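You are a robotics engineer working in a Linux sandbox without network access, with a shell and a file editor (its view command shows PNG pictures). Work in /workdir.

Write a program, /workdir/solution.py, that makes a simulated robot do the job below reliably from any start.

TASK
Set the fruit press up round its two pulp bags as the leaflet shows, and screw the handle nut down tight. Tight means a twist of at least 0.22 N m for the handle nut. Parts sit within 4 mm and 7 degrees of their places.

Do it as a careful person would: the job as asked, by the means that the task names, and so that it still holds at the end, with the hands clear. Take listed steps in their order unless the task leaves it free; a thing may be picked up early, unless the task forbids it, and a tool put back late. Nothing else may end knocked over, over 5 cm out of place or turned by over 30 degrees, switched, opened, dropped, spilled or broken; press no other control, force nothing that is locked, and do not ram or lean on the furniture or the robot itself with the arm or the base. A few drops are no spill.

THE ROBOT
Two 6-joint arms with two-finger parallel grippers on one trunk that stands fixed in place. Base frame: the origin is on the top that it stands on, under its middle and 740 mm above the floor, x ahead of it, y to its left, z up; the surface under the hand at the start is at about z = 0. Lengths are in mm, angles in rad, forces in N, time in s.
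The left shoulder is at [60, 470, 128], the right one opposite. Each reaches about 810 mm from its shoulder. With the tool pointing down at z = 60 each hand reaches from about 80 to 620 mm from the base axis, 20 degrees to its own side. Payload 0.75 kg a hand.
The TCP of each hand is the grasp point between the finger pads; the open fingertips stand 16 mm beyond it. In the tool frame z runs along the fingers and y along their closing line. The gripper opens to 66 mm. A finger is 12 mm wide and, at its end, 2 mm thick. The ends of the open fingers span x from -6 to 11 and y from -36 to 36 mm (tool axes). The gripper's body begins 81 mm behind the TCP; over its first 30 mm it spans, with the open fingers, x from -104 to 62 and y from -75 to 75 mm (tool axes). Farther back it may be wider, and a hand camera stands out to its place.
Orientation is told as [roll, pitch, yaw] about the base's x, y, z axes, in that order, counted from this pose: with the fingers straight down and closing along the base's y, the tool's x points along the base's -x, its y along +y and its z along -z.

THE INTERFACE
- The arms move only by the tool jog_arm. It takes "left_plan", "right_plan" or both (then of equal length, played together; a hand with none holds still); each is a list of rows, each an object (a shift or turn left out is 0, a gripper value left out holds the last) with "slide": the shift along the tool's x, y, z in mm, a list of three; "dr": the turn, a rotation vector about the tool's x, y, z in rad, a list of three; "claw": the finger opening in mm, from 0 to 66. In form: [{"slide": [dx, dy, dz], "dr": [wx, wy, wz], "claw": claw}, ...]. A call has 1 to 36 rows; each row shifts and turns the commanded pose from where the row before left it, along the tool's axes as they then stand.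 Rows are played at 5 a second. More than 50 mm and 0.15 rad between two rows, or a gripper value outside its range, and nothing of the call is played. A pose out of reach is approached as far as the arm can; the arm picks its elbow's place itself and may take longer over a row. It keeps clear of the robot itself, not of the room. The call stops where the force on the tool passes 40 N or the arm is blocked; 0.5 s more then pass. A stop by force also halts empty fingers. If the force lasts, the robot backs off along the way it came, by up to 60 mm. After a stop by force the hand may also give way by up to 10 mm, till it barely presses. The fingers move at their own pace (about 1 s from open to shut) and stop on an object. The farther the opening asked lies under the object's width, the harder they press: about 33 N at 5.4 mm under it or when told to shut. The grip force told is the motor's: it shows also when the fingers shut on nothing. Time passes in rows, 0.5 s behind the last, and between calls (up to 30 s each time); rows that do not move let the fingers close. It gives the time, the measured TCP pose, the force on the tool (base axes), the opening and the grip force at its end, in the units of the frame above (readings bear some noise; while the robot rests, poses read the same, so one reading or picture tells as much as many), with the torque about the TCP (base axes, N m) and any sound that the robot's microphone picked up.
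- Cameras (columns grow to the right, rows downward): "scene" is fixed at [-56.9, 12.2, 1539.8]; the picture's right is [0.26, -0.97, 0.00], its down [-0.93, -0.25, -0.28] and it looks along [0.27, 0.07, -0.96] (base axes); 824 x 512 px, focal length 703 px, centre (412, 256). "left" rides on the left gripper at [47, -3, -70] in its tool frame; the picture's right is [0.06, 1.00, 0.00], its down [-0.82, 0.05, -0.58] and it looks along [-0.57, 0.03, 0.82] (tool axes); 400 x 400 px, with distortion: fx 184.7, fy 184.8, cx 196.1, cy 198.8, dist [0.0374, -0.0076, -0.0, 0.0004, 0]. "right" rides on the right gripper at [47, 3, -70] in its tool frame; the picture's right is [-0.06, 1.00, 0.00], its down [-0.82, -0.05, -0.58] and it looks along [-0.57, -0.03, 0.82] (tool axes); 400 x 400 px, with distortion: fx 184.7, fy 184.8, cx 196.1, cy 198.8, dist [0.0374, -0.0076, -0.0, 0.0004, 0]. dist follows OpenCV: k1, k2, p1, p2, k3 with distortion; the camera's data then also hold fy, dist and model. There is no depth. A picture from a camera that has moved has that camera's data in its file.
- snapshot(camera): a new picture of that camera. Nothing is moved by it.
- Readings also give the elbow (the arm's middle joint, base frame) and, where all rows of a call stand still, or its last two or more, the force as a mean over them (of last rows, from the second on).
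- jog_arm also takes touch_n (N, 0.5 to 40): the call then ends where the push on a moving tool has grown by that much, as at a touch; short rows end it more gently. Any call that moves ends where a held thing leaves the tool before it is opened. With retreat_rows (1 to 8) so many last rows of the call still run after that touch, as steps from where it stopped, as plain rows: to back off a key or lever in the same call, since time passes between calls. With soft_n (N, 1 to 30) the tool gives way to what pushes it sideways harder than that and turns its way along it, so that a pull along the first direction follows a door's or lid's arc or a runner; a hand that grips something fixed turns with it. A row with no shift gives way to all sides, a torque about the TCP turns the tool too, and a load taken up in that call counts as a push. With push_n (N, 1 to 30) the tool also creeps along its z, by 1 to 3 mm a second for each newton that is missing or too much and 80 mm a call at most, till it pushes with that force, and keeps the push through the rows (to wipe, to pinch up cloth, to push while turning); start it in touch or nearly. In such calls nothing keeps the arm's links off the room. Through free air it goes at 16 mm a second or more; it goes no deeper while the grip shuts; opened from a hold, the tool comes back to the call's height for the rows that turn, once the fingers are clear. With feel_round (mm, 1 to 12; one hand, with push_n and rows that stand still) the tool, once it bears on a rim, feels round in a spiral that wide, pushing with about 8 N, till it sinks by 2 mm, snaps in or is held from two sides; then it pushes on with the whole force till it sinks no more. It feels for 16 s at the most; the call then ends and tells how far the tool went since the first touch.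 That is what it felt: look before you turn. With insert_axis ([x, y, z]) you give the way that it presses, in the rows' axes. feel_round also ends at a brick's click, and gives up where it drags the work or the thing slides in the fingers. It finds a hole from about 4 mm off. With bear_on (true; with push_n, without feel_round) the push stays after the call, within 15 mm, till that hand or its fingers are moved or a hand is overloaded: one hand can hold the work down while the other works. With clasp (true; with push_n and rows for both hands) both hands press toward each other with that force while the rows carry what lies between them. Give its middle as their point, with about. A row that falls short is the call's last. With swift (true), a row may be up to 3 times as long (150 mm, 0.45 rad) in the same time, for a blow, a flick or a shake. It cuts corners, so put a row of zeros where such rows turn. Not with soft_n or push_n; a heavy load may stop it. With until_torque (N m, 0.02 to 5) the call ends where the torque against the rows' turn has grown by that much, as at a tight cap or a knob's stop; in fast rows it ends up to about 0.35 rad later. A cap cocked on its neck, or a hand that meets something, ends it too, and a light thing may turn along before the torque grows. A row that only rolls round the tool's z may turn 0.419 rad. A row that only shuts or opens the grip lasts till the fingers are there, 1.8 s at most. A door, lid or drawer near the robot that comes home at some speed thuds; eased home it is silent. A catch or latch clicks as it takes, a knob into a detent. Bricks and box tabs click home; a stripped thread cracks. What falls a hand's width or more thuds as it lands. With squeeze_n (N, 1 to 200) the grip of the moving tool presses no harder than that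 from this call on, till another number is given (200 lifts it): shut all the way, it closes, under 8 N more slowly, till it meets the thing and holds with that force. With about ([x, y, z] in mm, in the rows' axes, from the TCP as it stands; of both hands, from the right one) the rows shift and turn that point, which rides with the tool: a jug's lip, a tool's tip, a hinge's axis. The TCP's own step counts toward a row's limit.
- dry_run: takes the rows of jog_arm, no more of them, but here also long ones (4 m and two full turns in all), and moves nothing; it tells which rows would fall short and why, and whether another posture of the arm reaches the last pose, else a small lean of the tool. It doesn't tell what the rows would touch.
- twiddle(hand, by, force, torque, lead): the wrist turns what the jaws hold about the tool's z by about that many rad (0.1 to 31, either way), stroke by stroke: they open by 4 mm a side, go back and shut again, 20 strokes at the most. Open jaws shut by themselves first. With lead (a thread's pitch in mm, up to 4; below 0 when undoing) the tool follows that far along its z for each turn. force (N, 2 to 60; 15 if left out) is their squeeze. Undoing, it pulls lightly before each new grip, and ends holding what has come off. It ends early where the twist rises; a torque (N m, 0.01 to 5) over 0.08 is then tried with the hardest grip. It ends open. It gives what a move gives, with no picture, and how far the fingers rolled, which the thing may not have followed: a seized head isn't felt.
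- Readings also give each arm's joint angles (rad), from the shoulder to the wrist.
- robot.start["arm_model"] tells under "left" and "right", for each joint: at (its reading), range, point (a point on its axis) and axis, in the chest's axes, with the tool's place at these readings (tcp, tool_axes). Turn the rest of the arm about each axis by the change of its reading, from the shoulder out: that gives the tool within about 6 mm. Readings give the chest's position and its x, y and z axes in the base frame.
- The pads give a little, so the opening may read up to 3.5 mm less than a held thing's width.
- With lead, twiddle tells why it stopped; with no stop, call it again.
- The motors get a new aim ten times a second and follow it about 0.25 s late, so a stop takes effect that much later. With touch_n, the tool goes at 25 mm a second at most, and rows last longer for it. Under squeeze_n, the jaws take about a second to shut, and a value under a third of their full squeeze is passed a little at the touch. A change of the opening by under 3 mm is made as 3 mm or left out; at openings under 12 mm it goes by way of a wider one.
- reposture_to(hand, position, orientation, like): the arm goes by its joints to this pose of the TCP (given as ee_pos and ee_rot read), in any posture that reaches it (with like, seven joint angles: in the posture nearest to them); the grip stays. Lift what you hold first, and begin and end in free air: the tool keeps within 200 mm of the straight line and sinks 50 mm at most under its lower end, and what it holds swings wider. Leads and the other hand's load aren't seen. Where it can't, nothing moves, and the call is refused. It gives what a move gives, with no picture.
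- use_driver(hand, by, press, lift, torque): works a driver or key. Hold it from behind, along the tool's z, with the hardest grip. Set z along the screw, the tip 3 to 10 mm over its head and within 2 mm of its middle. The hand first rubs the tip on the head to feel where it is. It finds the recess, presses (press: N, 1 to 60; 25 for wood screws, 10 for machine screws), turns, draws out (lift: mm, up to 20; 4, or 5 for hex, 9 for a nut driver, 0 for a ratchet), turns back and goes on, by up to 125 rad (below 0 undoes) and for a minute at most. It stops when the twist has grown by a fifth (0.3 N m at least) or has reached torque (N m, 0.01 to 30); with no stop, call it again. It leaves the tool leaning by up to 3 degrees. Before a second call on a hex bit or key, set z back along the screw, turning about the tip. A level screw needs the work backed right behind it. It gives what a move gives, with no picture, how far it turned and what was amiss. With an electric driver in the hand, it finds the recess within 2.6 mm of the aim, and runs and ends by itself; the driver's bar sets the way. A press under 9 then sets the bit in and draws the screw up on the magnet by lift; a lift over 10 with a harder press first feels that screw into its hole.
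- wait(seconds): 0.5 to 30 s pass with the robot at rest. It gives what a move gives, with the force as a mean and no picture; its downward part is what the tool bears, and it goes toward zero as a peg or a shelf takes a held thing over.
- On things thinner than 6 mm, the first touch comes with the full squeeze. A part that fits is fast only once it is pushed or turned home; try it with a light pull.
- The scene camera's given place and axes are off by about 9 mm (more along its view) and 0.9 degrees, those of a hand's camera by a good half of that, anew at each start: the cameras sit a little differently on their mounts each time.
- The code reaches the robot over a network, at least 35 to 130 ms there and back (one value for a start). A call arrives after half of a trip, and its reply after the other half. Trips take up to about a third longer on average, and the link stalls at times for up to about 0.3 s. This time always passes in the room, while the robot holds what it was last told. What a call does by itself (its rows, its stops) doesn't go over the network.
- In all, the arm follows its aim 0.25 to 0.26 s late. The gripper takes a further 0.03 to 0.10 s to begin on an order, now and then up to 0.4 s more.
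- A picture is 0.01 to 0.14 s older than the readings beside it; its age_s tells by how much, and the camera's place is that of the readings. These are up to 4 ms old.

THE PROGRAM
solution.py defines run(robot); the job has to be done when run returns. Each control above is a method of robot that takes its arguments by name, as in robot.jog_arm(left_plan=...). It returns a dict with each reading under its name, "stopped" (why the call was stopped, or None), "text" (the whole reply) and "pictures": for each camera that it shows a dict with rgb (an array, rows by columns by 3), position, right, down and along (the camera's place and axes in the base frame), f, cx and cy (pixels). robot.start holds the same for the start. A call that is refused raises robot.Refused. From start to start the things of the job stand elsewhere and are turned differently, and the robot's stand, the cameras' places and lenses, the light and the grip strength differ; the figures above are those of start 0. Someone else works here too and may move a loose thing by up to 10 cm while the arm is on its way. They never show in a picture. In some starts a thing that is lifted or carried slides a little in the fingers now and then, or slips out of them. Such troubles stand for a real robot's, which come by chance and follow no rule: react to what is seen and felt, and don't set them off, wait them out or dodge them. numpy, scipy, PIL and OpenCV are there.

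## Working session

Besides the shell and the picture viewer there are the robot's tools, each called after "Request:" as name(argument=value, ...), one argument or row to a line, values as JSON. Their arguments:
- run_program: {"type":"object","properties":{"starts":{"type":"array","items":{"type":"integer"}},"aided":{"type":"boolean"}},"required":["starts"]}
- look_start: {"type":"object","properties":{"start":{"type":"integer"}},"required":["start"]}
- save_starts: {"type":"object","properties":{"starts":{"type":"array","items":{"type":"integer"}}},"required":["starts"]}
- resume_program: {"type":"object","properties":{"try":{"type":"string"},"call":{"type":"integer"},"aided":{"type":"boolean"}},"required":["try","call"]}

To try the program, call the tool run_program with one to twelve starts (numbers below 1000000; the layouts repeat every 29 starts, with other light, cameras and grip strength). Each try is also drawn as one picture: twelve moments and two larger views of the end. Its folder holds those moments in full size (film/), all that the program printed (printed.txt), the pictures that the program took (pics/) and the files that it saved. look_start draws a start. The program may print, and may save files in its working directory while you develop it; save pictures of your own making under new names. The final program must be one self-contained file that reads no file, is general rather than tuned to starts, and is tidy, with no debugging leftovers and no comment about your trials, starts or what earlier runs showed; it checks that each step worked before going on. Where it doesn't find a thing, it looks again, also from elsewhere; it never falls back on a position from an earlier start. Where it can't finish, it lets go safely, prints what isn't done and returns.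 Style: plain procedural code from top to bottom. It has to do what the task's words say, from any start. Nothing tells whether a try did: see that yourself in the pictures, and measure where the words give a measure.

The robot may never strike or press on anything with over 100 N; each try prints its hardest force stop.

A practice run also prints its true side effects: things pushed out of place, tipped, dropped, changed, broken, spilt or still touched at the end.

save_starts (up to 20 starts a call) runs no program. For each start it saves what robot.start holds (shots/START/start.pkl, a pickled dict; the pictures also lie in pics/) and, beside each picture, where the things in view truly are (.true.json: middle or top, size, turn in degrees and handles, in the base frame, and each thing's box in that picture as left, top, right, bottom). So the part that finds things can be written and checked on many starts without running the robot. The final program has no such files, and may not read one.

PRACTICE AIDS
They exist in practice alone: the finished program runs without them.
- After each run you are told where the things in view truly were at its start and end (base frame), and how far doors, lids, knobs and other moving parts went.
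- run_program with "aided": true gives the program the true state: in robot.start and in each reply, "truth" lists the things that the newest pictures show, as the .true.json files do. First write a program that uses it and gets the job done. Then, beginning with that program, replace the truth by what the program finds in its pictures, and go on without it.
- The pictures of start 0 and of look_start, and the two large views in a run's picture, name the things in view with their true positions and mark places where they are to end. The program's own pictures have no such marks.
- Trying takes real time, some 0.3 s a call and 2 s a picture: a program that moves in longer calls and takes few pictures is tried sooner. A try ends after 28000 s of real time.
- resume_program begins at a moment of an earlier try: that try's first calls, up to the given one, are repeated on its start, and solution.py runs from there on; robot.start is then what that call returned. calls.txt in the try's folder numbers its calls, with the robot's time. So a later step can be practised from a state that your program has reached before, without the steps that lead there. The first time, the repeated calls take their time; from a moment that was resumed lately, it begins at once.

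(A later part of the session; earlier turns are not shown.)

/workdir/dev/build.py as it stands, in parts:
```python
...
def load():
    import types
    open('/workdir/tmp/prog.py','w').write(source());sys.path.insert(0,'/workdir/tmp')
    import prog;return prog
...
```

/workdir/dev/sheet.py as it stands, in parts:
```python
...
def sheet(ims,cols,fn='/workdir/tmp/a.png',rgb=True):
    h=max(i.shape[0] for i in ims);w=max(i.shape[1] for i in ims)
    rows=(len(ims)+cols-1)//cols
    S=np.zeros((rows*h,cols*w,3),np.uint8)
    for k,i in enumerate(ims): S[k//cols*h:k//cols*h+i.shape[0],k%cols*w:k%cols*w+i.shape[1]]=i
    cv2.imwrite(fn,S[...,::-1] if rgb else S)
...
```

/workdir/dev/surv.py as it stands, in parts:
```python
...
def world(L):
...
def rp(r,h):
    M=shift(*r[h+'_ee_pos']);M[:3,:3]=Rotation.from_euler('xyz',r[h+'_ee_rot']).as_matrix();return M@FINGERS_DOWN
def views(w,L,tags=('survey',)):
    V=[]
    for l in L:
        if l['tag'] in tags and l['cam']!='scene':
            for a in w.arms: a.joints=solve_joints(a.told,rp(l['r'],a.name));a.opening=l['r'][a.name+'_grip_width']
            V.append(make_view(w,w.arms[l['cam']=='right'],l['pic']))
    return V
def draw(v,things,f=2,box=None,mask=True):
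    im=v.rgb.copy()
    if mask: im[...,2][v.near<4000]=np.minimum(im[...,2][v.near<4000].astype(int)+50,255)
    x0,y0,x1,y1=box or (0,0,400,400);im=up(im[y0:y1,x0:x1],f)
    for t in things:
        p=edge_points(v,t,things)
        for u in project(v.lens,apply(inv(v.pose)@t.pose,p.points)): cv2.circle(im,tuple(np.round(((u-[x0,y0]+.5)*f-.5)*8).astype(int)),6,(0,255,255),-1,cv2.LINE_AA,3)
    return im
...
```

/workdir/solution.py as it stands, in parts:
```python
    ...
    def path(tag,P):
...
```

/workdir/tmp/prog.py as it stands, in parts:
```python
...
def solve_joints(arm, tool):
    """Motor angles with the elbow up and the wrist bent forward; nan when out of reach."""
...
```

```bash
cd /workdir && cat src/40_vision.py
```

```text
# ---------------------------------------------------------------- pictures

# Hue (degrees), hue tolerance and the least and most saturation, in log(R/G), log(B/G).
TINTS = {"red": (-5, 22, 0.25, 9), "purple": (42, 26, 0.25, 9), "green": (-150, 45, 0.15, 9),
         "wood": (-60, 20, 0.2, 0.9), "brass": (-77, 13, 0.6, 9)}
JOINT_DOUBT = np.array([0.9, 0.45, 0.35, 2.5, 2, 2.5]) * DEG
MOUNT_DOUBT = spread(0.4, 0.4, 0.4, 0.2, 0.2, 0.2)
STAND_DOUBT = spread(5.5, 2.5, 0.4, 0.3, 0.3, 0.1)
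ARM_PLAY = spread(0.7, 0.7, 0.7, 0.15, 0.15, 0.15)


def ramp(value, width):
    return np.clip(0.5 + value / width, 0, 1)


def likeness(colours, rgb, white):
    """How well pixels match each named colour, from 0 to 1; white is the bare table's colour."""
    level = (rgb + 6) / (white + 6)
    red, blue = np.log(level[..., 0] / level[..., 1]), np.log(level[..., 2] / level[..., 1])
    hue, strength = np.arctan2(blue, red), np.hypot(red, blue)
    plain = ramp(0.3 - strength, 0.2)
    matches = []
    for colour in colours:
        if colour in TINTS:
            middle, tolerance, least, most = TINTS[colour]
            match = (ramp(tolerance - abs(wrap(hue - middle * DEG)) / DEG, 12)
                     * ramp(strength - least, least * 0.7) * ramp(most - strength, 0.4))
        elif colour == "dark":
            match = plain * ramp(0.62 - level[..., 1], 0.25)
        elif colour == "pale":
            match = plain * ramp(level[..., 1] - 1.1, 0.2)
        else:
            match = plain
        if colour == "wood":
            glaring = ramp(rgb[..., 0] - 242, 12) * ramp(-blue - 0.1, 0.1) * ramp(0.3 - red, 0.1)
            match = np.maximum(match, glaring)
        matches.append(match)
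    return matches


def camera_pose(picture):
    pose = shift(*picture["position"])
    axes = np.array([picture["right"], picture["down"], picture["along"]]).T
    pose[:3, :3] = Rotation.from_matrix(axes).as_matrix()
    return pose


def project(lens, points):
    """Pixels of points given in the camera's frame."""
    depth = np.maximum(points[..., Z], 1)
    x, y = points[..., X] / depth, points[..., Y] / depth
    square = np.minimum(x * x + y * y, 3)
    gain = 1 + square * (lens.k1 + square * lens.k2)
    return np.stack([x * gain * lens.fx + lens.cx, y * gain * lens.fy + lens.cy], -1)


def sample(image, pixels):
    pixels = pixels.astype(np.float32)
    return cv2.remap(image, pixels[..., 0], pixels[..., 1], cv2.INTER_LINEAR,
                     borderMode=cv2.BORDER_REPLICATE)


def in_sight(view, points):
    """Pixels of points in the camera's frame, and which are in the picture, clear of the robot."""
    pixels = project(view.lens, points)
    height, width = view.near.shape
    inside = ((pixels[..., 0] > 3) & (pixels[..., 0] < width - 4)
              & (pixels[..., 1] > 3) & (pixels[..., 1] < height - 4) & (points[..., Z] > 8))
    index = np.where(inside[..., None], pixels + 0.5, 0).astype(int)
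    return pixels, inside & (points[..., Z] < view.near[index[..., 1], index[..., 0]])


def robot_depth(w, view, size):
    """For each pixel, the depth from which the robot itself is in the way."""
    near = np.full(size, 5000, np.int16)
    pieces = [(piece, arm is view.arm) for arm in w.arms for piece in
              arm_pieces(arm, arm.joints, arm.opening)[len(HAND_BOXES) * (arm is view.arm):]]
    seen = [(apply(inv(view.pose), piece), own) for piece, own in pieces]
    for points, own in sorted(seen, key=lambda item: -item[0][:, Z].min()):
        chords = np.linspace(points[:, None], points[None], 7).reshape(-1, 3)
        chords = chords[chords[:, Z] > 3]
        if len(chords):
            hull = cv2.convexHull(np.clip(project(view.lens, chords), -2000, 2000).astype(np.int32))
            depth = int(chords[:, Z].min())
            cv2.fillConvexPoly(near, hull, depth)
            cv2.polylines(near, [hull], True, depth, 5 if own else 3)
    return near


def make_view(w, arm, picture):
    joints = solve_joints(arm.told, camera_pose(picture) @ inv(arm.told.mount))
    view = Record(arm=arm, lens=arm.lens, joints=joints, pose=tool_pose(arm, joints) @ arm.mount,
                  rgb=cv2.GaussianBlur(np.asarray(picture["rgb"], np.uint8), (0, 0), 0.6))
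    view.near = robot_depth(w, view, view.rgb.shape[:2])
    view.white = table_colour(w, view)
    return view


def table_colour(w, view):
    """The colour of the bare table in this picture."""
    spots = np.stack(np.meshgrid(np.arange(20, 760, 10.0), np.arange(-520, 520, 10.0), 0.0), -1)
    pixels, clear = in_sight(view, apply(inv(view.pose), spots.reshape(-1, 3)))
    rgb = view.rgb[tuple(pixels[clear].astype(int).T[::-1])].astype(np.float32)
    rgb = rgb[likeness(["grey"], rgb, view.arm.white)[0] > 0.5]
    return np.median(rgb, 0) if len(rgb) > 100 else view.arm.white


def mount_from_fingers(arm, rgb, opening):
    """Where the camera truly sits on the hand, from the outline of the fingers in its picture."""
    sides = [((9.07, 1.44, 15.77), (17.26, 19.04, -25), 1, np.linspace(0.06, 0.8, 14)),
             ((-0.96, 0.04, 15.77), (-15.49, 4.02, -25), -1, np.linspace(0.06, 0.8, 14)),
             ((9.07, 0.04, 15.77), (-0.96, 0.04, 15.77), -1, np.linspace(0.25, 0.75, 4))]
    points, runs = [], []
    for finger in (1, -1):
        for start, end, sense, shares in sides:
            start, end = (np.array([start, end]) + (0, opening / 2, 0)) * (1, finger, 1)
            points += [start + share * (end - start) for share in shares]
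            runs += [sense * finger * unit(end - start)] * len(shares)
    points, ahead = (apply(inv(arm.told.mount), np.add(points, k * np.array(runs))) for k in (0, 1))
    across = unit(project(arm.lens, ahead) - project(arm.lens, points))[:, ::-1] * (-1, 1)
    bright = cv2.GaussianBlur(np.asarray(rgb, np.float32).max(2), (0, 0), 0.8)
    offset = np.zeros(3)
    for pitch, count, gap, ceiling in ((1.2, 13, 2, 110), (0.4, 4, 1, 255), (0.1, 4, 1, 255)):
        trials = offset + pitch * corners(*[range(-count, count + 1)] * 3)
        pixels = project(arm.lens, points - trials[:, None])
        image = np.minimum(bright, ceiling)
        contrast = sample(image, pixels - gap * across) - sample(image, pixels + gap * across)
        offset = trials[contrast.mean(1).argmax()]
    return arm.told.mount @ shift(*offset)


# ---------------------------------------------------------------- fitting shapes to pictures

def covered(points, triangles):
    """Which points lie behind one of the triangles, all in the camera's frame."""
    a, b, c = triangles.astype(np.float32).swapaxes(0, 1)
    normal = np.cross(b - a, c - a)
    height = (normal * a).sum(1)
    a, b, c, normal, height = (part[height < 0] for part in (a, b, c, normal, height))
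    points = (points - 0.8 * unit(points)).astype(np.float32)
    hit = points @ normal.T < height
    for u, v in ((a, b), (b, c), (c, a)):
        hit &= points @ np.cross(u, v).T <= 0
    return hit.any(1)


def hidden(view, points, scene):
    """Which points, in the camera's frame, lie behind a thing of the scene."""
    behind = np.zeros(len(points), bool)
    rays, to_camera = unit(points), inv(view.pose)
    for thing in scene:
        seen = to_camera @ thing.pose
        middle = apply(seen, thing.shape.middle)[0]
        close = ~behind & (middle @ middle - (rays @ middle) ** 2 < thing.shape.radius ** 2)
        if close.any():
            behind[close] = covered(points[close], apply(seen, thing.shape.triangles))
    return behind


def edge_points(view, thing, scene):
    """Points on the thing's edges that the view should show, in the thing's own frame."""
    seen = inv(view.pose) @ thing.pose
    start, end, one, other = thing.shape.edges.swapaxes(0, 1)
    toward = inv(seen)[:3, 3] - start
    front, also = (toward * one).sum(1) > 0, (toward * other).sum(1) > 0
    chosen = np.flatnonzero((front != also) | (thing.shape.sharp & front & also))
    a, b = (project(view.lens, apply(seen, ends[chosen])) for ends in (start, end))
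    lengths = np.minimum(norm(a - b, axis=1), 400) / 3
    marks = np.arange(0.5, lengths.sum())
    slot = np.searchsorted(np.cumsum(lengths), marks)
    edge = chosen[slot]
    run = (end - start)[edge]
    points = end[edge] - run * ((np.cumsum(lengths)[slot] - marks) / lengths[slot])[:, None]
    outward = (np.cross(run, toward[edge]) * (one + other)[edge]).sum(1)
    run = unit(run) * np.where(outward < 0, -1, 1)[:, None]
    clear = in_sight(view, apply(seen, points))[1]
    clear[clear] = ~hidden(view, apply(seen, points[clear]), scene)
    points, run, edge = points[clear], run[clear], edge[clear]
    rays = unit(apply(seen, points))
    beside = 2000 * (rays + 0.012 * unit(np.cross(rays, run @ seen[:3, :3].T)))
    alike = [item for item in scene if item.shape.colour == thing.shape.colour]
    stark = (front != also)[edge] & ~hidden(view, beside, alike) & (thing.shape.colour != "grey")
    return Record(view=view, thing=thing, points=points, runs=run, stark=stark,
                  drawn=thing.shape.drawn[edge])


def find_edges(pair, span):
    """Looks for edges up to span pixels to either side of where the pair's points should be."""
    view, seen = pair.view, inv(pair.view.pose) @ pair.thing.pose
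    points = apply(seen, pair.points)
    pixels = project(view.lens, points)
    along = unit(project(view.lens, apply(seen, pair.points + 0.05 * pair.runs)) - pixels)
    across = along[:, ::-1] * (-1, 1)
    pitch = 1.0 if span > 4 else 0.5
    offsets = np.arange(-span - 3, span + 3.01, pitch)
    line = pixels[:, None] + offsets[:, None] * across[:, None]
    profile = sum(sample(view.rgb, line + k * along[:, None]) / np.float32(3) for k in (-1.2, 0, 1.2))
    match = likeness([pair.thing.shape.colour], profile, view.white)[0]
    far, close = int(2 / pitch), int(1 / pitch)
    slope = norm(profile[:, 2:] - profile[:, :-2], axis=2) / (3.46 * pitch)
    index = np.arange(far + close, len(offsets) - far - close)
    before, peak, after = slope[:, index - 2], slope[:, index - 1], slope[:, index]
    inner, outer = match[:, index - far], match[:, index + far]
    fitting = np.where(pair.stark[:, None], inner * (1 - 0.8 * outer), 0.6 * inner * (1 + outer) / 2)
    fitting = np.where(pair.drawn[:, None], 0.6 * np.maximum(inner, outer), fitting)
    worth = (peak > before) * (peak >= after) * ramp(peak - 5, 7) * (0.04 + 0.96 * fitting)
    place = offsets[index] + pitch * (before - after) / np.minimum(
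        2 * (before + after) - 4 * peak, -1e-6)
    best = np.argsort(-worth, 1)[:, :5]
    pair.offsets, pair.worth = (np.take_along_axis(part, best, 1) for part in (place, worth))
    gradient = np.stack([((project(view.lens, points + 0.01 * axis) - pixels) * across).sum(1)
                         for axis in np.eye(3)], 1) @ view.pose[:3, :3].T * 100
    pair.rates = np.c_[gradient, np.cross(apply(view.pose, points), gradient)]
    pair.noise = np.hypot(0.45, 0.3 * norm(gradient, axis=1))


def calibration_twists(view):
    """How one standard error in each joint, the camera's mount and the arm's stand moves a view."""
    arm = view.arm
    return np.c_[joint_twists(arm, view.joints) * JOINT_DOUBT,
                 twists(view.pose @ inv(arm.mount)) @ MOUNT_DOUBT, twists(arm.stand) @ STAND_DOUBT]


def adjust(views, things, scene, spans, carrier=None, free_views=True, calibrate=False):
    """Moves views and things, each within its doubt, till their edges lie on the pictures' edges.

    A held thing moves with the carrier's view. Each thing is told its support: the share of its
    edge points that found an edge. Returns the unknowns, in standard errors, by their owners.
    """
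    causes = {id(view): {id(view): twists(view.pose @ inv(view.arm.mount)) @ ARM_PLAY}
              if free_views else {} for view in views}
    if calibrate:
        for view in views:
            causes[id(view)][view.arm.name] = calibration_twists(view)
    for thing in things:
        causes[id(thing)] = {id(thing): twists(thing.pose) @ thing.doubt}
        if thing.held:
            causes[id(thing)].update(causes[id(carrier)])
    widths = {key: block.shape[1] for cause in causes.values() for key, block in cause.items()}
    slots = {key: slice(end - widths[key], end)
             for key, end in zip(widths, np.cumsum(list(widths.values())))}
    size = sum(widths.values())
    basis = {owner: np.zeros((6, size)) for owner in causes}
    for owner, cause in causes.items():
        for key, block in cause.items():
            basis[owner][:, slots[key]] = block
    origins = [(item, item.pose) for item in views + things]
    pairs = [edge_points(view, thing, scene) for view in views for thing in things]
    pairs = [pair for pair in pairs if len(pair.points) >= 6]
    unknowns, earlier = np.zeros(size), np.zeros(size)
    if calibrate:
        for view in views:
            earlier[slots[view.arm.name]] = view.arm.errors
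    for span in spans:
        for pair in pairs:
            find_edges(pair, span)
        before = unknowns
        for blur in np.geomspace(span / 2, max(span / 5, 0.5), 4):
            information, pull = np.eye(size), -unknowns - earlier
            for pair in pairs:
                lever = basis[id(pair.thing)] - basis[id(pair.view)]
                used = np.flatnonzero(lever.any(0))
                miss = pair.offsets - (pair.rates @ (lever @ (unknowns - before)))[:, None]
                votes = pair.worth * np.exp(-0.5 * (miss / np.maximum(blur, pair.noise)[:, None]) ** 2)
                total = votes.sum(1)
                weight = min(1, 80 / len(total)) / (total + 0.3) / np.maximum(blur, pair.noise) ** 2
                stiffness = pair.rates.T @ (pair.rates * (weight * total)[:, None])
                information[np.ix_(used, used)] += lever[:, used].T @ stiffness @ lever[:, used]
                pull += lever.T @ (pair.rates.T @ (weight * (votes * miss).sum(1)))
                pair.support = np.minimum(votes.max(1) / 0.5, 1)
            unknowns = unknowns + np.linalg.solve(information, pull)
        for item, origin in origins:
            item.pose = origin @ step_pose(np.linalg.solve(twists(origin), basis[id(item)] @ unknowns))
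    for item, _ in origins:
        support = np.concatenate([[0]] + [pair.support for pair in pairs
                                          if item is pair.thing or item is pair.view])
        item.support, item.points_seen = support.mean(), len(support) - 1
    return Record(unknowns=unknowns, slots=slots, covariance=inv(information), pairs=pairs)
```

```bash
cd /workdir && cat src/50_search.py dev/build.py dev/P.py dev/surv.py dev/truth.py; cat runs/009_start2/solution.py
```

```text
# ---------------------------------------------------------------- searching the table

CELL = 4.0
LEVELS = np.array([5, 13, 21, 31, 44, 60, 82, 108.0])
CHANNELS = ["red", "purple", "green", "wood", "brass", "dark", "pale", "grey"]
WHOLE_TABLE = ((30, 830), (-720, 740))


def colour_volume(views, area):
    """For each cell above the table and each colour, the share of the views that see it there."""
    xs, ys = (np.arange(*side, CELL) for side in area)
    cells = np.stack(np.meshgrid(xs, ys, LEVELS, indexing="ij"), -1).astype(np.float32)
    cells = cells.reshape(len(xs), -1, 3)
    votes = np.zeros((len(CHANNELS),) + cells.shape[:2], np.float32)
    total = np.zeros(cells.shape[:2], np.float32)
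    for view in views:
        image = view.rgb.astype(np.float32)
        maps = likeness(CHANNELS, image, view.white)
        contrast = cv2.morphologyEx(image[..., 1], cv2.MORPH_GRADIENT, np.ones((5, 5)))
        maps[-1] = maps[-1] * ramp(contrast / view.white[1] - 0.2, 0.25)
        points = apply(inv(view.pose).astype(np.float32), cells)
        pixels, clear = in_sight(view, points)
        weight = clear * np.clip((800 - norm(points, axis=-1)) / 400, 0, 1)
        total += weight
        for channel, colour_map in zip(votes, maps):
            channel += weight * sample(colour_map.astype(np.float32), pixels)
    shares = (votes / (total + 0.15)).reshape(len(CHANNELS), len(xs), len(ys), -1)
    return Record(xs=xs, ys=ys, shares=dict(zip(CHANNELS, shares)))


def template(shape, pose):
    """What the colour volume should hold round a thing: weights, level by level, summing to 0."""
    half = int((shape.radius + norm(shape.middle[:2])) / CELL) + 6
    cells = np.stack(np.meshgrid(*[np.arange(-half, half + 1) * CELL] * 2, indexing="ij"), -1)
    skin = apply(pose, shape.skin)
    size = int(half * CELL + 260) // 2
    share = np.zeros((len(LEVELS),) + cells.shape[:2], np.float32)
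    for slant in -arc(0.8, np.pi / 3 if shape.colour == "pale" else np.pi * 5 / 6, 6):
        shadow = np.zeros((2 * size, 2 * size), np.float32)
        spots = np.round((skin[:, :2] - skin[:, 2:] * slant) / 2).astype(int) + size
        shadow[spots[:, Y], spots[:, X]] = 1
        shadow = cv2.morphologyEx(shadow, cv2.MORPH_CLOSE, np.ones((3, 3)))
        share += [sample(shadow, (cells - z * slant) / 2 + size) / 6 for z in LEVELS]
    core = share ** 4
    around = cv2.dilate((core.max(0) > 0.5).astype(np.uint8), np.ones((9, 9)))
    halo = (1 - share) ** 4 * around * (LEVELS < skin[:, Z].max() + 30)[:, None, None]
    return core / core.sum() - halo / halo.sum()


def candidates(volume, shape, poses, count):
    """The places where the volume looks most like the thing in one of these poses, best first."""
    shares = np.ascontiguousarray(np.moveaxis(volume.shares[shape.colour], -1, 0))
    scores = np.array([sum(cv2.filter2D(level, -1, weights, borderType=cv2.BORDER_CONSTANT)
                           for level, weights in zip(shares, template(shape, pose)) if weights.any())
                       for pose in poses])
    best = scores.max(0)
    peaks = np.argwhere((best == cv2.dilate(best, np.ones((9, 9)))) & (best > 0.1))
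    peaks = peaks[np.argsort(-best[tuple(peaks.T)])[:count]]
    return [shift(volume.xs[i], volume.ys[j]) @ poses[scores[:, i, j].argmax()] for i, j in peaks]


def make_thing(w, kind, pose, doubt=None):
    return Record(kind=kind, shape=w.shapes[kind], pose=pose, doubt=doubt, held=False,
                  placed=False, support=0.0, points_seen=0, merit=0.0)


def of_kind(w, kind):
    return [thing for thing in w.things if thing.kind == kind]


def middle_of(thing):
    return apply(thing.pose, thing.shape.middle)[0]


def resting_doubt(pose, distance, degrees, height=0.01):
    """Uncertainty of a thing that may shift and turn on what it rests on."""
    level = pose[:3, :3].T
    return block_diag(level, level) @ spread(distance, distance, height, height / 3, height / 3,
                                             degrees)


def views_of(views, point, count):
    """The nearest views that have this point in sight."""
    seen = [apply(inv(view.pose), point) for view in views]
    order = np.argsort([norm(spot) for spot in seen])
    return [views[k] for k in order if in_sight(views[k], seen[k])[1].all()][:count]


def filling(views, thing, scene):
    """The share of the thing's visible skin that has its colour, and how much of it is visible."""
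    skin = thing.shape.skin[::len(thing.shape.skin) // 150]
    skin = apply(thing.pose, thing.shape.middle + 0.95 * (skin - thing.shape.middle))
    others, matches = [item for item in scene if item is not thing], [np.zeros(0)]
    for view in views:
        points = apply(inv(view.pose), skin)
        pixels, clear = in_sight(view, points)
        clear[clear] = ~hidden(view, points[clear], others)
        rgb = sample(view.rgb, pixels[None])[0, clear].astype(np.float32)
        matches.append(likeness([thing.shape.colour], rgb, view.white)[0])
    matches = np.concatenate(matches)
    return matches.sum() / (len(matches) + 1), len(matches) / len(skin)


def overlaps(thing, others):
    """Whether the thing would share its room with another."""
    skin = apply(thing.pose, thing.shape.skin[::5])
    for other in others:
        local = apply(inv(other.pose), skin)
        inside = ((local > other.shape.low - 4) & (local < other.shape.high + 4)).all(1).mean()
        if inside > (0.15 if other.kind == thing.kind else 0.45):
            return True
    return False


def best_fit(w, views, kind, guesses, slack=4):
    """The thing of this kind that fits the views best, starting from each guess of its pose."""
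    views = views_of(views, apply(guesses[0], w.shapes[kind].middle)[0], 9)
    trials = [make_thing(w, kind, pose, resting_doubt(pose, slack, 12)) for pose in guesses]
    for spans, keep in (((slack + 3, 4), 3), ((3, 2), 1)):
        for trial in trials:
            adjust(views, [trial], w.things + [trial], spans, free_views=False)
        trials = sorted(trials, key=lambda trial: -trial.support)[:keep]
    best = trials[0]
    best.merit = best.support * filling(views, best, w.things)[0] * min(1, best.points_seen / 150)
    return best


def guesses_near(w, kind, pose):
    """Poses to start fitting from, for a thing that the colour volume puts about here."""
    if kind == "leaflet":
        return pose @ shift(y=np.arange(-180, 181, 15))
    step = {"base": 15, "floor": 15, "hoop": 15, "bag": 60, "stave": 60}.get(kind, 180)
    guesses = pose @ turn(Z, np.arange(0, KINDS[kind].period, step) * DEG)
    for rack in of_kind(w, "rack") if kind == "stave" else []:
        x, y, _ = apply(inv(rack.pose), pose[:3, 3])[0]
        if abs(x) < 54 and abs(y) < 148:
            slots = rack.pose @ shift(np.copysign(34.2, x), y + np.array([0, -10, 10]), 8)
            return np.vstack([shift(z=8) @ guesses, slots, slots @ turn(Z, np.pi)])
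    return guesses


def discover(w, views, volume, kind, slack=4):
    """Adds the missing things of this kind to the scene, as far as the views show them."""
    missing = KINDS[kind].count - len(of_kind(w, kind))
    if not missing:
        return
    fixed = kind in ("rack", "leaflet")
    yaws = np.arange(-12, 13, 4) if fixed else np.arange(0, KINDS[kind].period, 30)
    spots = candidates(volume, w.shapes[kind], turn(Z, yaws * DEG), 3 * missing + 3)
    found = [best_fit(w, views, kind, guesses_near(w, kind, pose), slack) for pose in spots
             if not overlaps(make_thing(w, kind, pose), w.things)]
    for thing in sorted(found, key=lambda thing: -thing.merit):
        if missing and thing.merit > 0.16 and not overlaps(thing, w.things):
            thing = best_fit(w, views, kind, [thing.pose], 1)
            if thing.merit > 0.16:
                w.things.append(thing)
                missing -= 1


def recalibrate(w, views, spans, slack):
    """Fits the arms' joint offsets, mounts and stands so that all views agree on the things."""
    for thing in w.things:
        thing.doubt = resting_doubt(thing.pose, slack, 3)
    fit = adjust(views, w.things, w.things, spans, calibrate=True)
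    for arm in w.arms:
        error = fit.unknowns[fit.slots[arm.name]]
        arm.errors = arm.errors + error
        arm.offsets = JOINT_DOUBT * arm.errors[:6]
        arm.mount = step_pose(MOUNT_DOUBT @ error[6:12]) @ arm.mount
        arm.stand = arm.stand @ step_pose(STAND_DOUBT @ error[12:])
    for view in views:
        view.pose = tool_pose(view.arm, view.joints) @ view.arm.mount


def map_table(w, views):
    """Finds the press, calibrates the arms on it and on the bulky things, then finds the rest."""
    spots = candidates(colour_volume(views, WHOLE_TABLE), w.shapes["base"], [np.eye(4)], 1)
    if not spots:
        raise RuntimeError("the press base is not to be seen")
    w.things = [make_thing(w, "base", spots[0])]
    for spans in ((30, 20), (16, 10), (8, 5)):
        recalibrate(w, views, spans, 15)
    guesses = guesses_near(w, "base", w.things.pop().pose)
    w.things = [best_fit(w, views, "base", guesses)]
    recalibrate(w, views, (6, 4), 10)
    volume = colour_volume(views, WHOLE_TABLE)
    for kind in ("rack", "bag", "plate", "floor"):
        discover(w, views, volume, kind, 8)
    for spans in ((10, 6), (5, 3)):
        recalibrate(w, views, spans, 10)
    del w.things[1:]
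    volume = colour_volume(views, WHOLE_TABLE)
    for kind in KINDS:
        discover(w, views, volume, kind)
    for spans in ((5, 3), (3, 2), (2, 2)):
        recalibrate(w, views, spans, 6)
import glob,sys
def source(): return ''.join(open(f).read() for f in sorted(glob.glob('/workdir/src/*.py'))).rstrip()+'\n'
def load():
    import types
    open('/workdir/tmp/prog.py','w').write(source());sys.path.insert(0,'/workdir/tmp')
    import prog;return prog
if __name__=='__main__': open('/workdir/solution.py','w').write(source())
import os;os.environ['OPENBLAS_NUM_THREADS']='1'
import sys,pickle,time,glob;sys.path.insert(0,'/workdir/dev')
import build;prog=build.load()
from prog import *
from sheet import sheet,up,lab
from truth import truth
np.set_printoptions(precision=2,suppress=True,linewidth=200)
from P import *
def world(L):
    w=Record(shapes={k:v.make() for k,v in KINDS.items()},things=[],arms=[])
    for l,(name,s) in zip(L,(('left',-1),('right',1))):
        p=l['pic'];r=l['r']
        arm=Record(name=name,sense=s,stand=shift(60,-470.*s,128),offsets=np.zeros(6),errors=np.zeros(18),opening=66.,lens=Record(fx=p['f'],fy=p['fy'],cx=p['cx'],cy=p['cy'],k1=p['dist'][0],k2=p['dist'][1]))
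        arm.told=Record(sense=s,stand=arm.stand,offsets=np.zeros(6),mount=inv(rp(r,name))@camera_pose(p));arm.mount=mount_from_fingers(arm,p['rgb'],r[name+'_grip_width'])
        rgb=p['rgb'][:150].reshape(-1,3).astype(np.float32);arm.white=np.median(rgb[likeness(['grey'],rgb,np.array([128,120,108.]))[0]>.3],0)
        w.arms.append(arm)
    return w
def rp(r,h):
    M=shift(*r[h+'_ee_pos']);M[:3,:3]=Rotation.from_euler('xyz',r[h+'_ee_rot']).as_matrix();return M@FINGERS_DOWN
def views(w,L,tags=('survey',)):
    V=[]
    for l in L:
        if l['tag'] in tags and l['cam']!='scene':
            for a in w.arms: a.joints=solve_joints(a.told,rp(l['r'],a.name));a.opening=l['r'][a.name+'_grip_width']
            V.append(make_view(w,w.arms[l['cam']=='right'],l['pic']))
    return V
def draw(v,things,f=2,box=None,mask=True):
    im=v.rgb.copy()
    if mask: im[...,2][v.near<4000]=np.minimum(im[...,2][v.near<4000].astype(int)+50,255)
    x0,y0,x1,y1=box or (0,0,400,400);im=up(im[y0:y1,x0:x1],f)
    for t in things:
        p=edge_points(v,t,things)
        for u in project(v.lens,apply(inv(v.pose)@t.pose,p.points)): cv2.circle(im,tuple(np.round(((u-[x0,y0]+.5)*f-.5)*8).astype(int)),6,(0,255,255),-1,cv2.LINE_AA,3)
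    return im
KIND={'press base':('base',90),'cage floor':('floor',90),'oak stave':('stave',90),'cage hoop':('hoop',90),'pulp bag':('bag',90),'half-moon board':('board',90),'press block':('block',90)}
def true_things(w,s,doubt=None):
    T=[]
    for t in truth(s):
        if t['name'] not in KIND: continue
        k,d=KIND[t['name']]
        pose=shift(t['centre'][0],t['centre'][1],max(0,t['foot_top_z'][0]))@turn(Z,(t['yaw']+d)*DEG)
        if k=='bag': pose=pose@shift(-0.75)
        if k=='base': pose=pose@shift(3.2)
        T.append(make_thing(w,k,pose,spread(.4,.4,.2,.01,.01,.5) if doubt is None else doubt))
    return T

def compare(w,s):
    T=true_things(w,s);T=[t for t in T if of_kind(w,t.kind)]
    A=np.array([th.pose[:3,3] for th in T]);B=np.array([min((x.pose[:3,3] for x in of_kind(w,th.kind)),key=lambda x:norm(x-th.pose[:3,3])) for th in T]);ok=norm(A-B,axis=1)<30;A=A[ok];B=B[ok]
    off=np.eye(4);off[:3,:3]=Rotation.align_vectors(A-A.mean(0),B-B.mean(0))[0].as_matrix();off[:3,3]=A.mean(0)-off[:3,:3]@B.mean(0)
    out=[]
    for th in T:
        c=min(of_kind(w,th.kind),key=lambda x:norm((off@x.pose-th.pose)[:3,3]));d=inv(th.pose)@off@c.pose;P=KINDS[th.kind].period;out.append('%s %.1f/%.0f'%(th.kind[:2],norm(d[:3,3]),(heading(d)/DEG+P/2)%P-P/2))
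    return 'n=%d scale %.2f%% '%(len(w.things),100*(np.sqrt(B.var(0).sum()/A.var(0).sum())-1))+' '.join(out)+'\n   merit '+' '.join('%s %.2f'%(t.kind[:2],t.merit) for t in w.things),off
import json,glob,numpy as np
def truth(s):
    out={}
    for f in sorted(glob.glob(f'/workdir/shots/{s%29}/**/*.true.json',recursive=True)):
        for t in json.load(open(f))['things']: out[t['name'],tuple(t['centre'])]=t
    return list(out.values())
import sys,time,os
sys.path.insert(0,'/workdir/dev')
from mv import *
V=[(250,250,340,-45,40,150),(470,220,340,-60,45,130),(620,300,340,-40,55,180),(600,430,340,0,50,160),(430,430,340,20,25,110),(240,130,340,-90,45,90),(300,430,340,-30,0,0),(330,200,330,-70,55,0),(330,400,340,-100,40,-60),(250,330,340,-20,20,-100),(400,330,340,0,45,-140)]
def run(robot):
    t0=time.time();print('wall',t0,os.getpid())
    b=Bot(robot)
    for h in ('left','right','scene'): b.log.append(dict(tag='start',cam=h,pic=robot.start['pictures'][h],r={k:v for k,v in b.r.items() if k!='pictures'}))
    park=np.array([0.1,-1.0,2.1,0,1.3,0])
    for h in SH:
        M=b.pose(h);M[2,3]=max(M[2,3],310);b.go(h,M,fix=0)
    def goq(h,q1):
        q0=b.q(h);n=int(abs(q1-q0).max()/.1)+1
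        b.go(h,*[fk(h,q0+(q1-q0)*k/n) for k in range(1,n+1)],step=48,ang=.145,fix=0)
    for h in SH: goq(h,park)
    b.snap('scene','parked')
    for h in SH:
        s=1 if h=='left' else -1
        for x,y,z,az,t,r in V:
            M=tool(np.radians(az*s),np.radians(t),(x,(y if s>0 else min(y,400))*s,z))@T(rz(np.radians(r*s)));q=np.clip(ik(h,M),LO+.06,HI-.06)
            goq(h,q);b.snap(h,'survey',still=False)
        goq(h,park)
    b.save();print('wall',time.time(),b.r['time'])
    h='left';b.goj(h,tool(-.9,.7,(330,170,330)));C=b.pose(h);rec=[]
    rng=np.random.default_rng(0)
    seq=[np.eye(3)[a]*d for a in range(3) for d in (20,-20,-.5,-.5,.5,.5,.5,.5,.5,.5,-1,-1,-1,2,-2,0)]+[rng.normal(size=3)*[25,25,8] for i in range(20)]
    for d in seq:
        d=d*min(1,45/(np.linalg.norm(d)+1e-9))
        if np.linalg.norm((C[:3,3]+d-[330,170,340])*[1,1,3])>80 and abs(d).min()>0: d=-d
        b.play(h,[{'slide':(C[:3,:3].T@d).tolist()}]);C[:3,3]+=d
        rec.append((C.copy(),b.pose(h),b.q(h),b.r['left_ft_force'],b.r['left_ft_torque'],b.r['time']))
    pickle.dump(rec,open('rec.pkl','wb'));print('wall',time.time(),b.r['time'])
```

```bash
cd /workdir; cat dev/mv.py dev/sheet.py tmp/u7.py; ls tmp | head -100; ls runs; ls start0 start0/pics
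```

```text
import sys,pickle,os
from kin import *
np.set_printoptions(precision=3,suppress=True,linewidth=200)
CAM={'left':T(np.array([[0.06,1,0],[-0.82,0.05,-0.58],[-0.57,0.03,0.82]]).T,(47,-3,-70)),'right':T(np.array([[-0.06,1,0],[-0.82,-0.05,-0.58],[-0.57,-0.03,0.82]]).T,(47,3,-70))}
class Bot:
    def __init__(s,robot):
        s.robot=robot;s.r=robot.start;s.log=[];s.n=0
    def pose(s,h): return pose(s.r,h)
    def q(s,h): return joints(s.r,h)
    def rows(s,A,Ms,step=40,ang=0.13):
        out=[]
        for B in Ms:
            w=lg(A[:3,:3].T@B[:3,:3]);d=B[:3,3]-A[:3,3]
            n=int(max(np.linalg.norm(d)/step,np.linalg.norm(w)/ang))+1
            for k in range(n):
                R=A[:3,:3]@rv(w*k/n)
                out.append({'slide':(R.T@d/n).tolist(),'dr':(w/n).tolist()})
            A=B
        return out
    def play(s,h,rows,**kw):
        for i in range(0,len(rows),36):
            s.r=s.robot.jog_arm(**{h+'_plan':rows[i:i+36]},**kw)
            if s.r['stopped']: print('STOP',s.r['stopped']);break
        return s.r
    def go(s,h,*Ms,step=40,ang=.13,fix=1,**kw):
        s.play(h,s.rows(s.pose(h),Ms,step,ang),**kw)
        for i in range(fix):
            E=inv(s.pose(h))@Ms[-1]
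            if s.r['stopped'] or (np.linalg.norm(E[:3,3])<2 and np.linalg.norm(lg(E[:3,:3]))<.01): break
            s.play(h,s.rows(s.pose(h),Ms[-1:]))
    def goj(s,h,M,flip=False):
        q0=s.q(h);q1=ik(h,M)
        if q1 is not None: q1=min([q1,ik(h,M,True)],key=lambda q:abs(q-q0).sum()+100*((q<LO)|(q>HI)).any())
        if q1 is None or (q1<LO).any() or (q1>HI).any(): print('unreachable',M[:3,3],q1);return False
        n=int(abs(q1-q0).max()/.1)+1
        s.go(h,*[fk(h,q0+(q1-q0)*k/n) for k in range(1,n+1)],step=48,ang=.145)
        return True
    def claw(s,h,w,**kw): return s.play(h,[{'claw':w}],**kw)
    def snap(s,cam,tag='',still=True):
        if still and cam!='scene': s.play(cam,[{}])
        p=s.robot.snapshot(camera=cam)
        d=dict(tag=tag,cam=cam,pic=p['pictures'][cam],r={k:v for k,v in s.r.items() if k!='pictures'},truth=p.get('truth'))
        s.log.append(d);return d
    def save(s): pickle.dump(s.log,open('log.pkl','wb'))
def aim(h,P,az,tilt,dist,flip=False,lean=0.2):
    M=tool(az,tilt,(0,0,0),flip)
    v=CAM[h][:3,3]+dist*np.array([-np.sin(lean),0,np.cos(lean)])
    M[:3,3]=np.array(P)-M[:3,:3]@v
    return M
import cv2,numpy as np,pickle
def load(run):
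    import glob
    return pickle.load(open(glob.glob(f'/workdir/runs/{run}*/log.pkl')[0],'rb'))
def sheet(ims,cols,fn='/workdir/tmp/a.png',rgb=True):
    h=max(i.shape[0] for i in ims);w=max(i.shape[1] for i in ims)
    rows=(len(ims)+cols-1)//cols
    S=np.zeros((rows*h,cols*w,3),np.uint8)
    for k,i in enumerate(ims): S[k//cols*h:k//cols*h+i.shape[0],k%cols*w:k%cols*w+i.shape[1]]=i
    cv2.imwrite(fn,S[...,::-1] if rgb else S)
def up(i,f): return cv2.resize(np.ascontiguousarray(i),None,fx=f,fy=f,interpolation=cv2.INTER_CUBIC)
def lab(i,t):
    i=np.ascontiguousarray(i).copy();cv2.putText(i,t,(3,14),0,.5,(0,0,0),3);cv2.putText(i,t,(3,14),0,.5,(255,255,0),1);return i
import sys;sys.path.insert(0,'dev')
from surv import *
for s in map(int,sys.argv[1:]):
    L=pickle.load(open(f'runs/009_start{s}/log.pkl','rb'));w=world(L);V=views(w,L)
    t=time.time();map_table(w,V);print(s,round(time.time()-t),compare(w,s)[0],[t.pose[:2,3] for t in of_kind(w,'leaflet')])
    pickle.dump((w,V),open(f'tmp/det{s}.pkl','wb'))
a.png
b.png
base0.pkl
base1.pkl
base2.pkl
cal17.pkl
cal2.pkl
cal21.pkl
cal5.pkl
cal7.pkl
cal9.pkl
camposes.pkl
cover.py
det17.pkl
det2.pkl
det21.pkl
det5.pkl
det7.pkl
det9.pkl
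floorV.pkl
m0.png
m1.png
m2.png
m3.png
m4.png
o1.txt
o2.txt
prog.py
t1.py
t10.py
t11.py
t2.py
t3.py
t4.py
t5.py
t6.py
t7.py
t8.py
t9.py
tru17.pkl
tru2.pkl
tru21.pkl
tru5.pkl
tru7.pkl
tru9.pkl
u1.py
u10.py
u2.py
u3.py
u4.py
u5.py
u6.py
u7.py
u8.py
u9.py
003_start10
004_start10
005_start13
006_start13
007_start13
008_start13
009_start17
009_start2
009_start21
009_start5
009_start7
009_start9
010_start2
010_start9
start0:
pics

start0/pics:
000_left.json
000_left.png
000_right.json
000_right.png
000_scene.json
000_scene.png
```

View /workdir/start0/pics/000_scene.png

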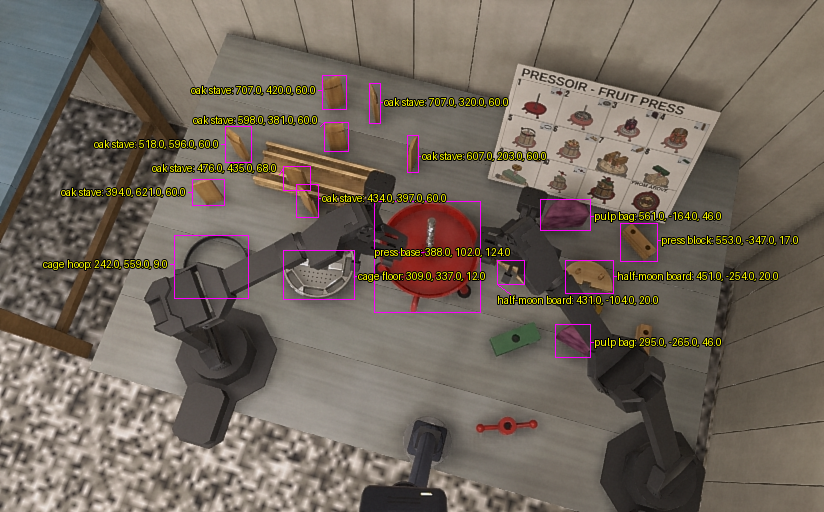

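```bash
cd /workdir && cat tmp/u10.py; cat > tmp/v1.py <<'E'
import sys;sys.path.insert(0,'dev')
from surv import *
L=pickle.load(open('runs/009_start2/log.pkl','rb'));w=world(L);V=views(w,L)
for a in w.arms: print(a.name,a.joints)
for l in L[-3:]:
    print(l['r']['left_joint angles'],solve_joints(w.arms[0].told,rp(l['r'],'left')))
sheet([draw(v,[],1) for v in V[11:]]+[draw(V[5],[],1)],4)
E
python tmp/v1.py
```

```text
import sys;sys.path.insert(0,'dev')
from surv import *
for s in (21,7,17):
  for b in (0,.07,.14):
    w,V=pickle.load(open(f'tmp/det{s}.pkl','rb'));prog.BLUR_SHRINK=b
    for a in w.arms: a.errors[12:15]*=[1,3.5/3,1.5]
    for i in range(3): recalibrate(w,V,(3,2),6)
    print(s,b,compare(w,s)[0][:118],np.mean([t.support for t in w.things]).round(4),[a.stand[:3,3] for a in w.arms])
left [ 0.11 -1.    2.11 -0.01  1.28  0.02]
right [ 0.61 -0.38  1.77 -0.46  1.1   2.98]
[0.105, -1.0, 0.0, 2.112, -0.002, 1.285, 0.009] [ 0.11 -1.    2.11 -0.01  1.28  0.02]
[0.105, -1.0, 0.0, 2.112, -0.002, 1.285, 0.009] [ 0.11 -1.    2.11 -0.01  1.28  0.02]
[0.105, -1.0, 0.0, 2.112, -0.002, 1.285, 0.009] [ 0.11 -1.    2.11 -0.01  1.28  0.02]
```

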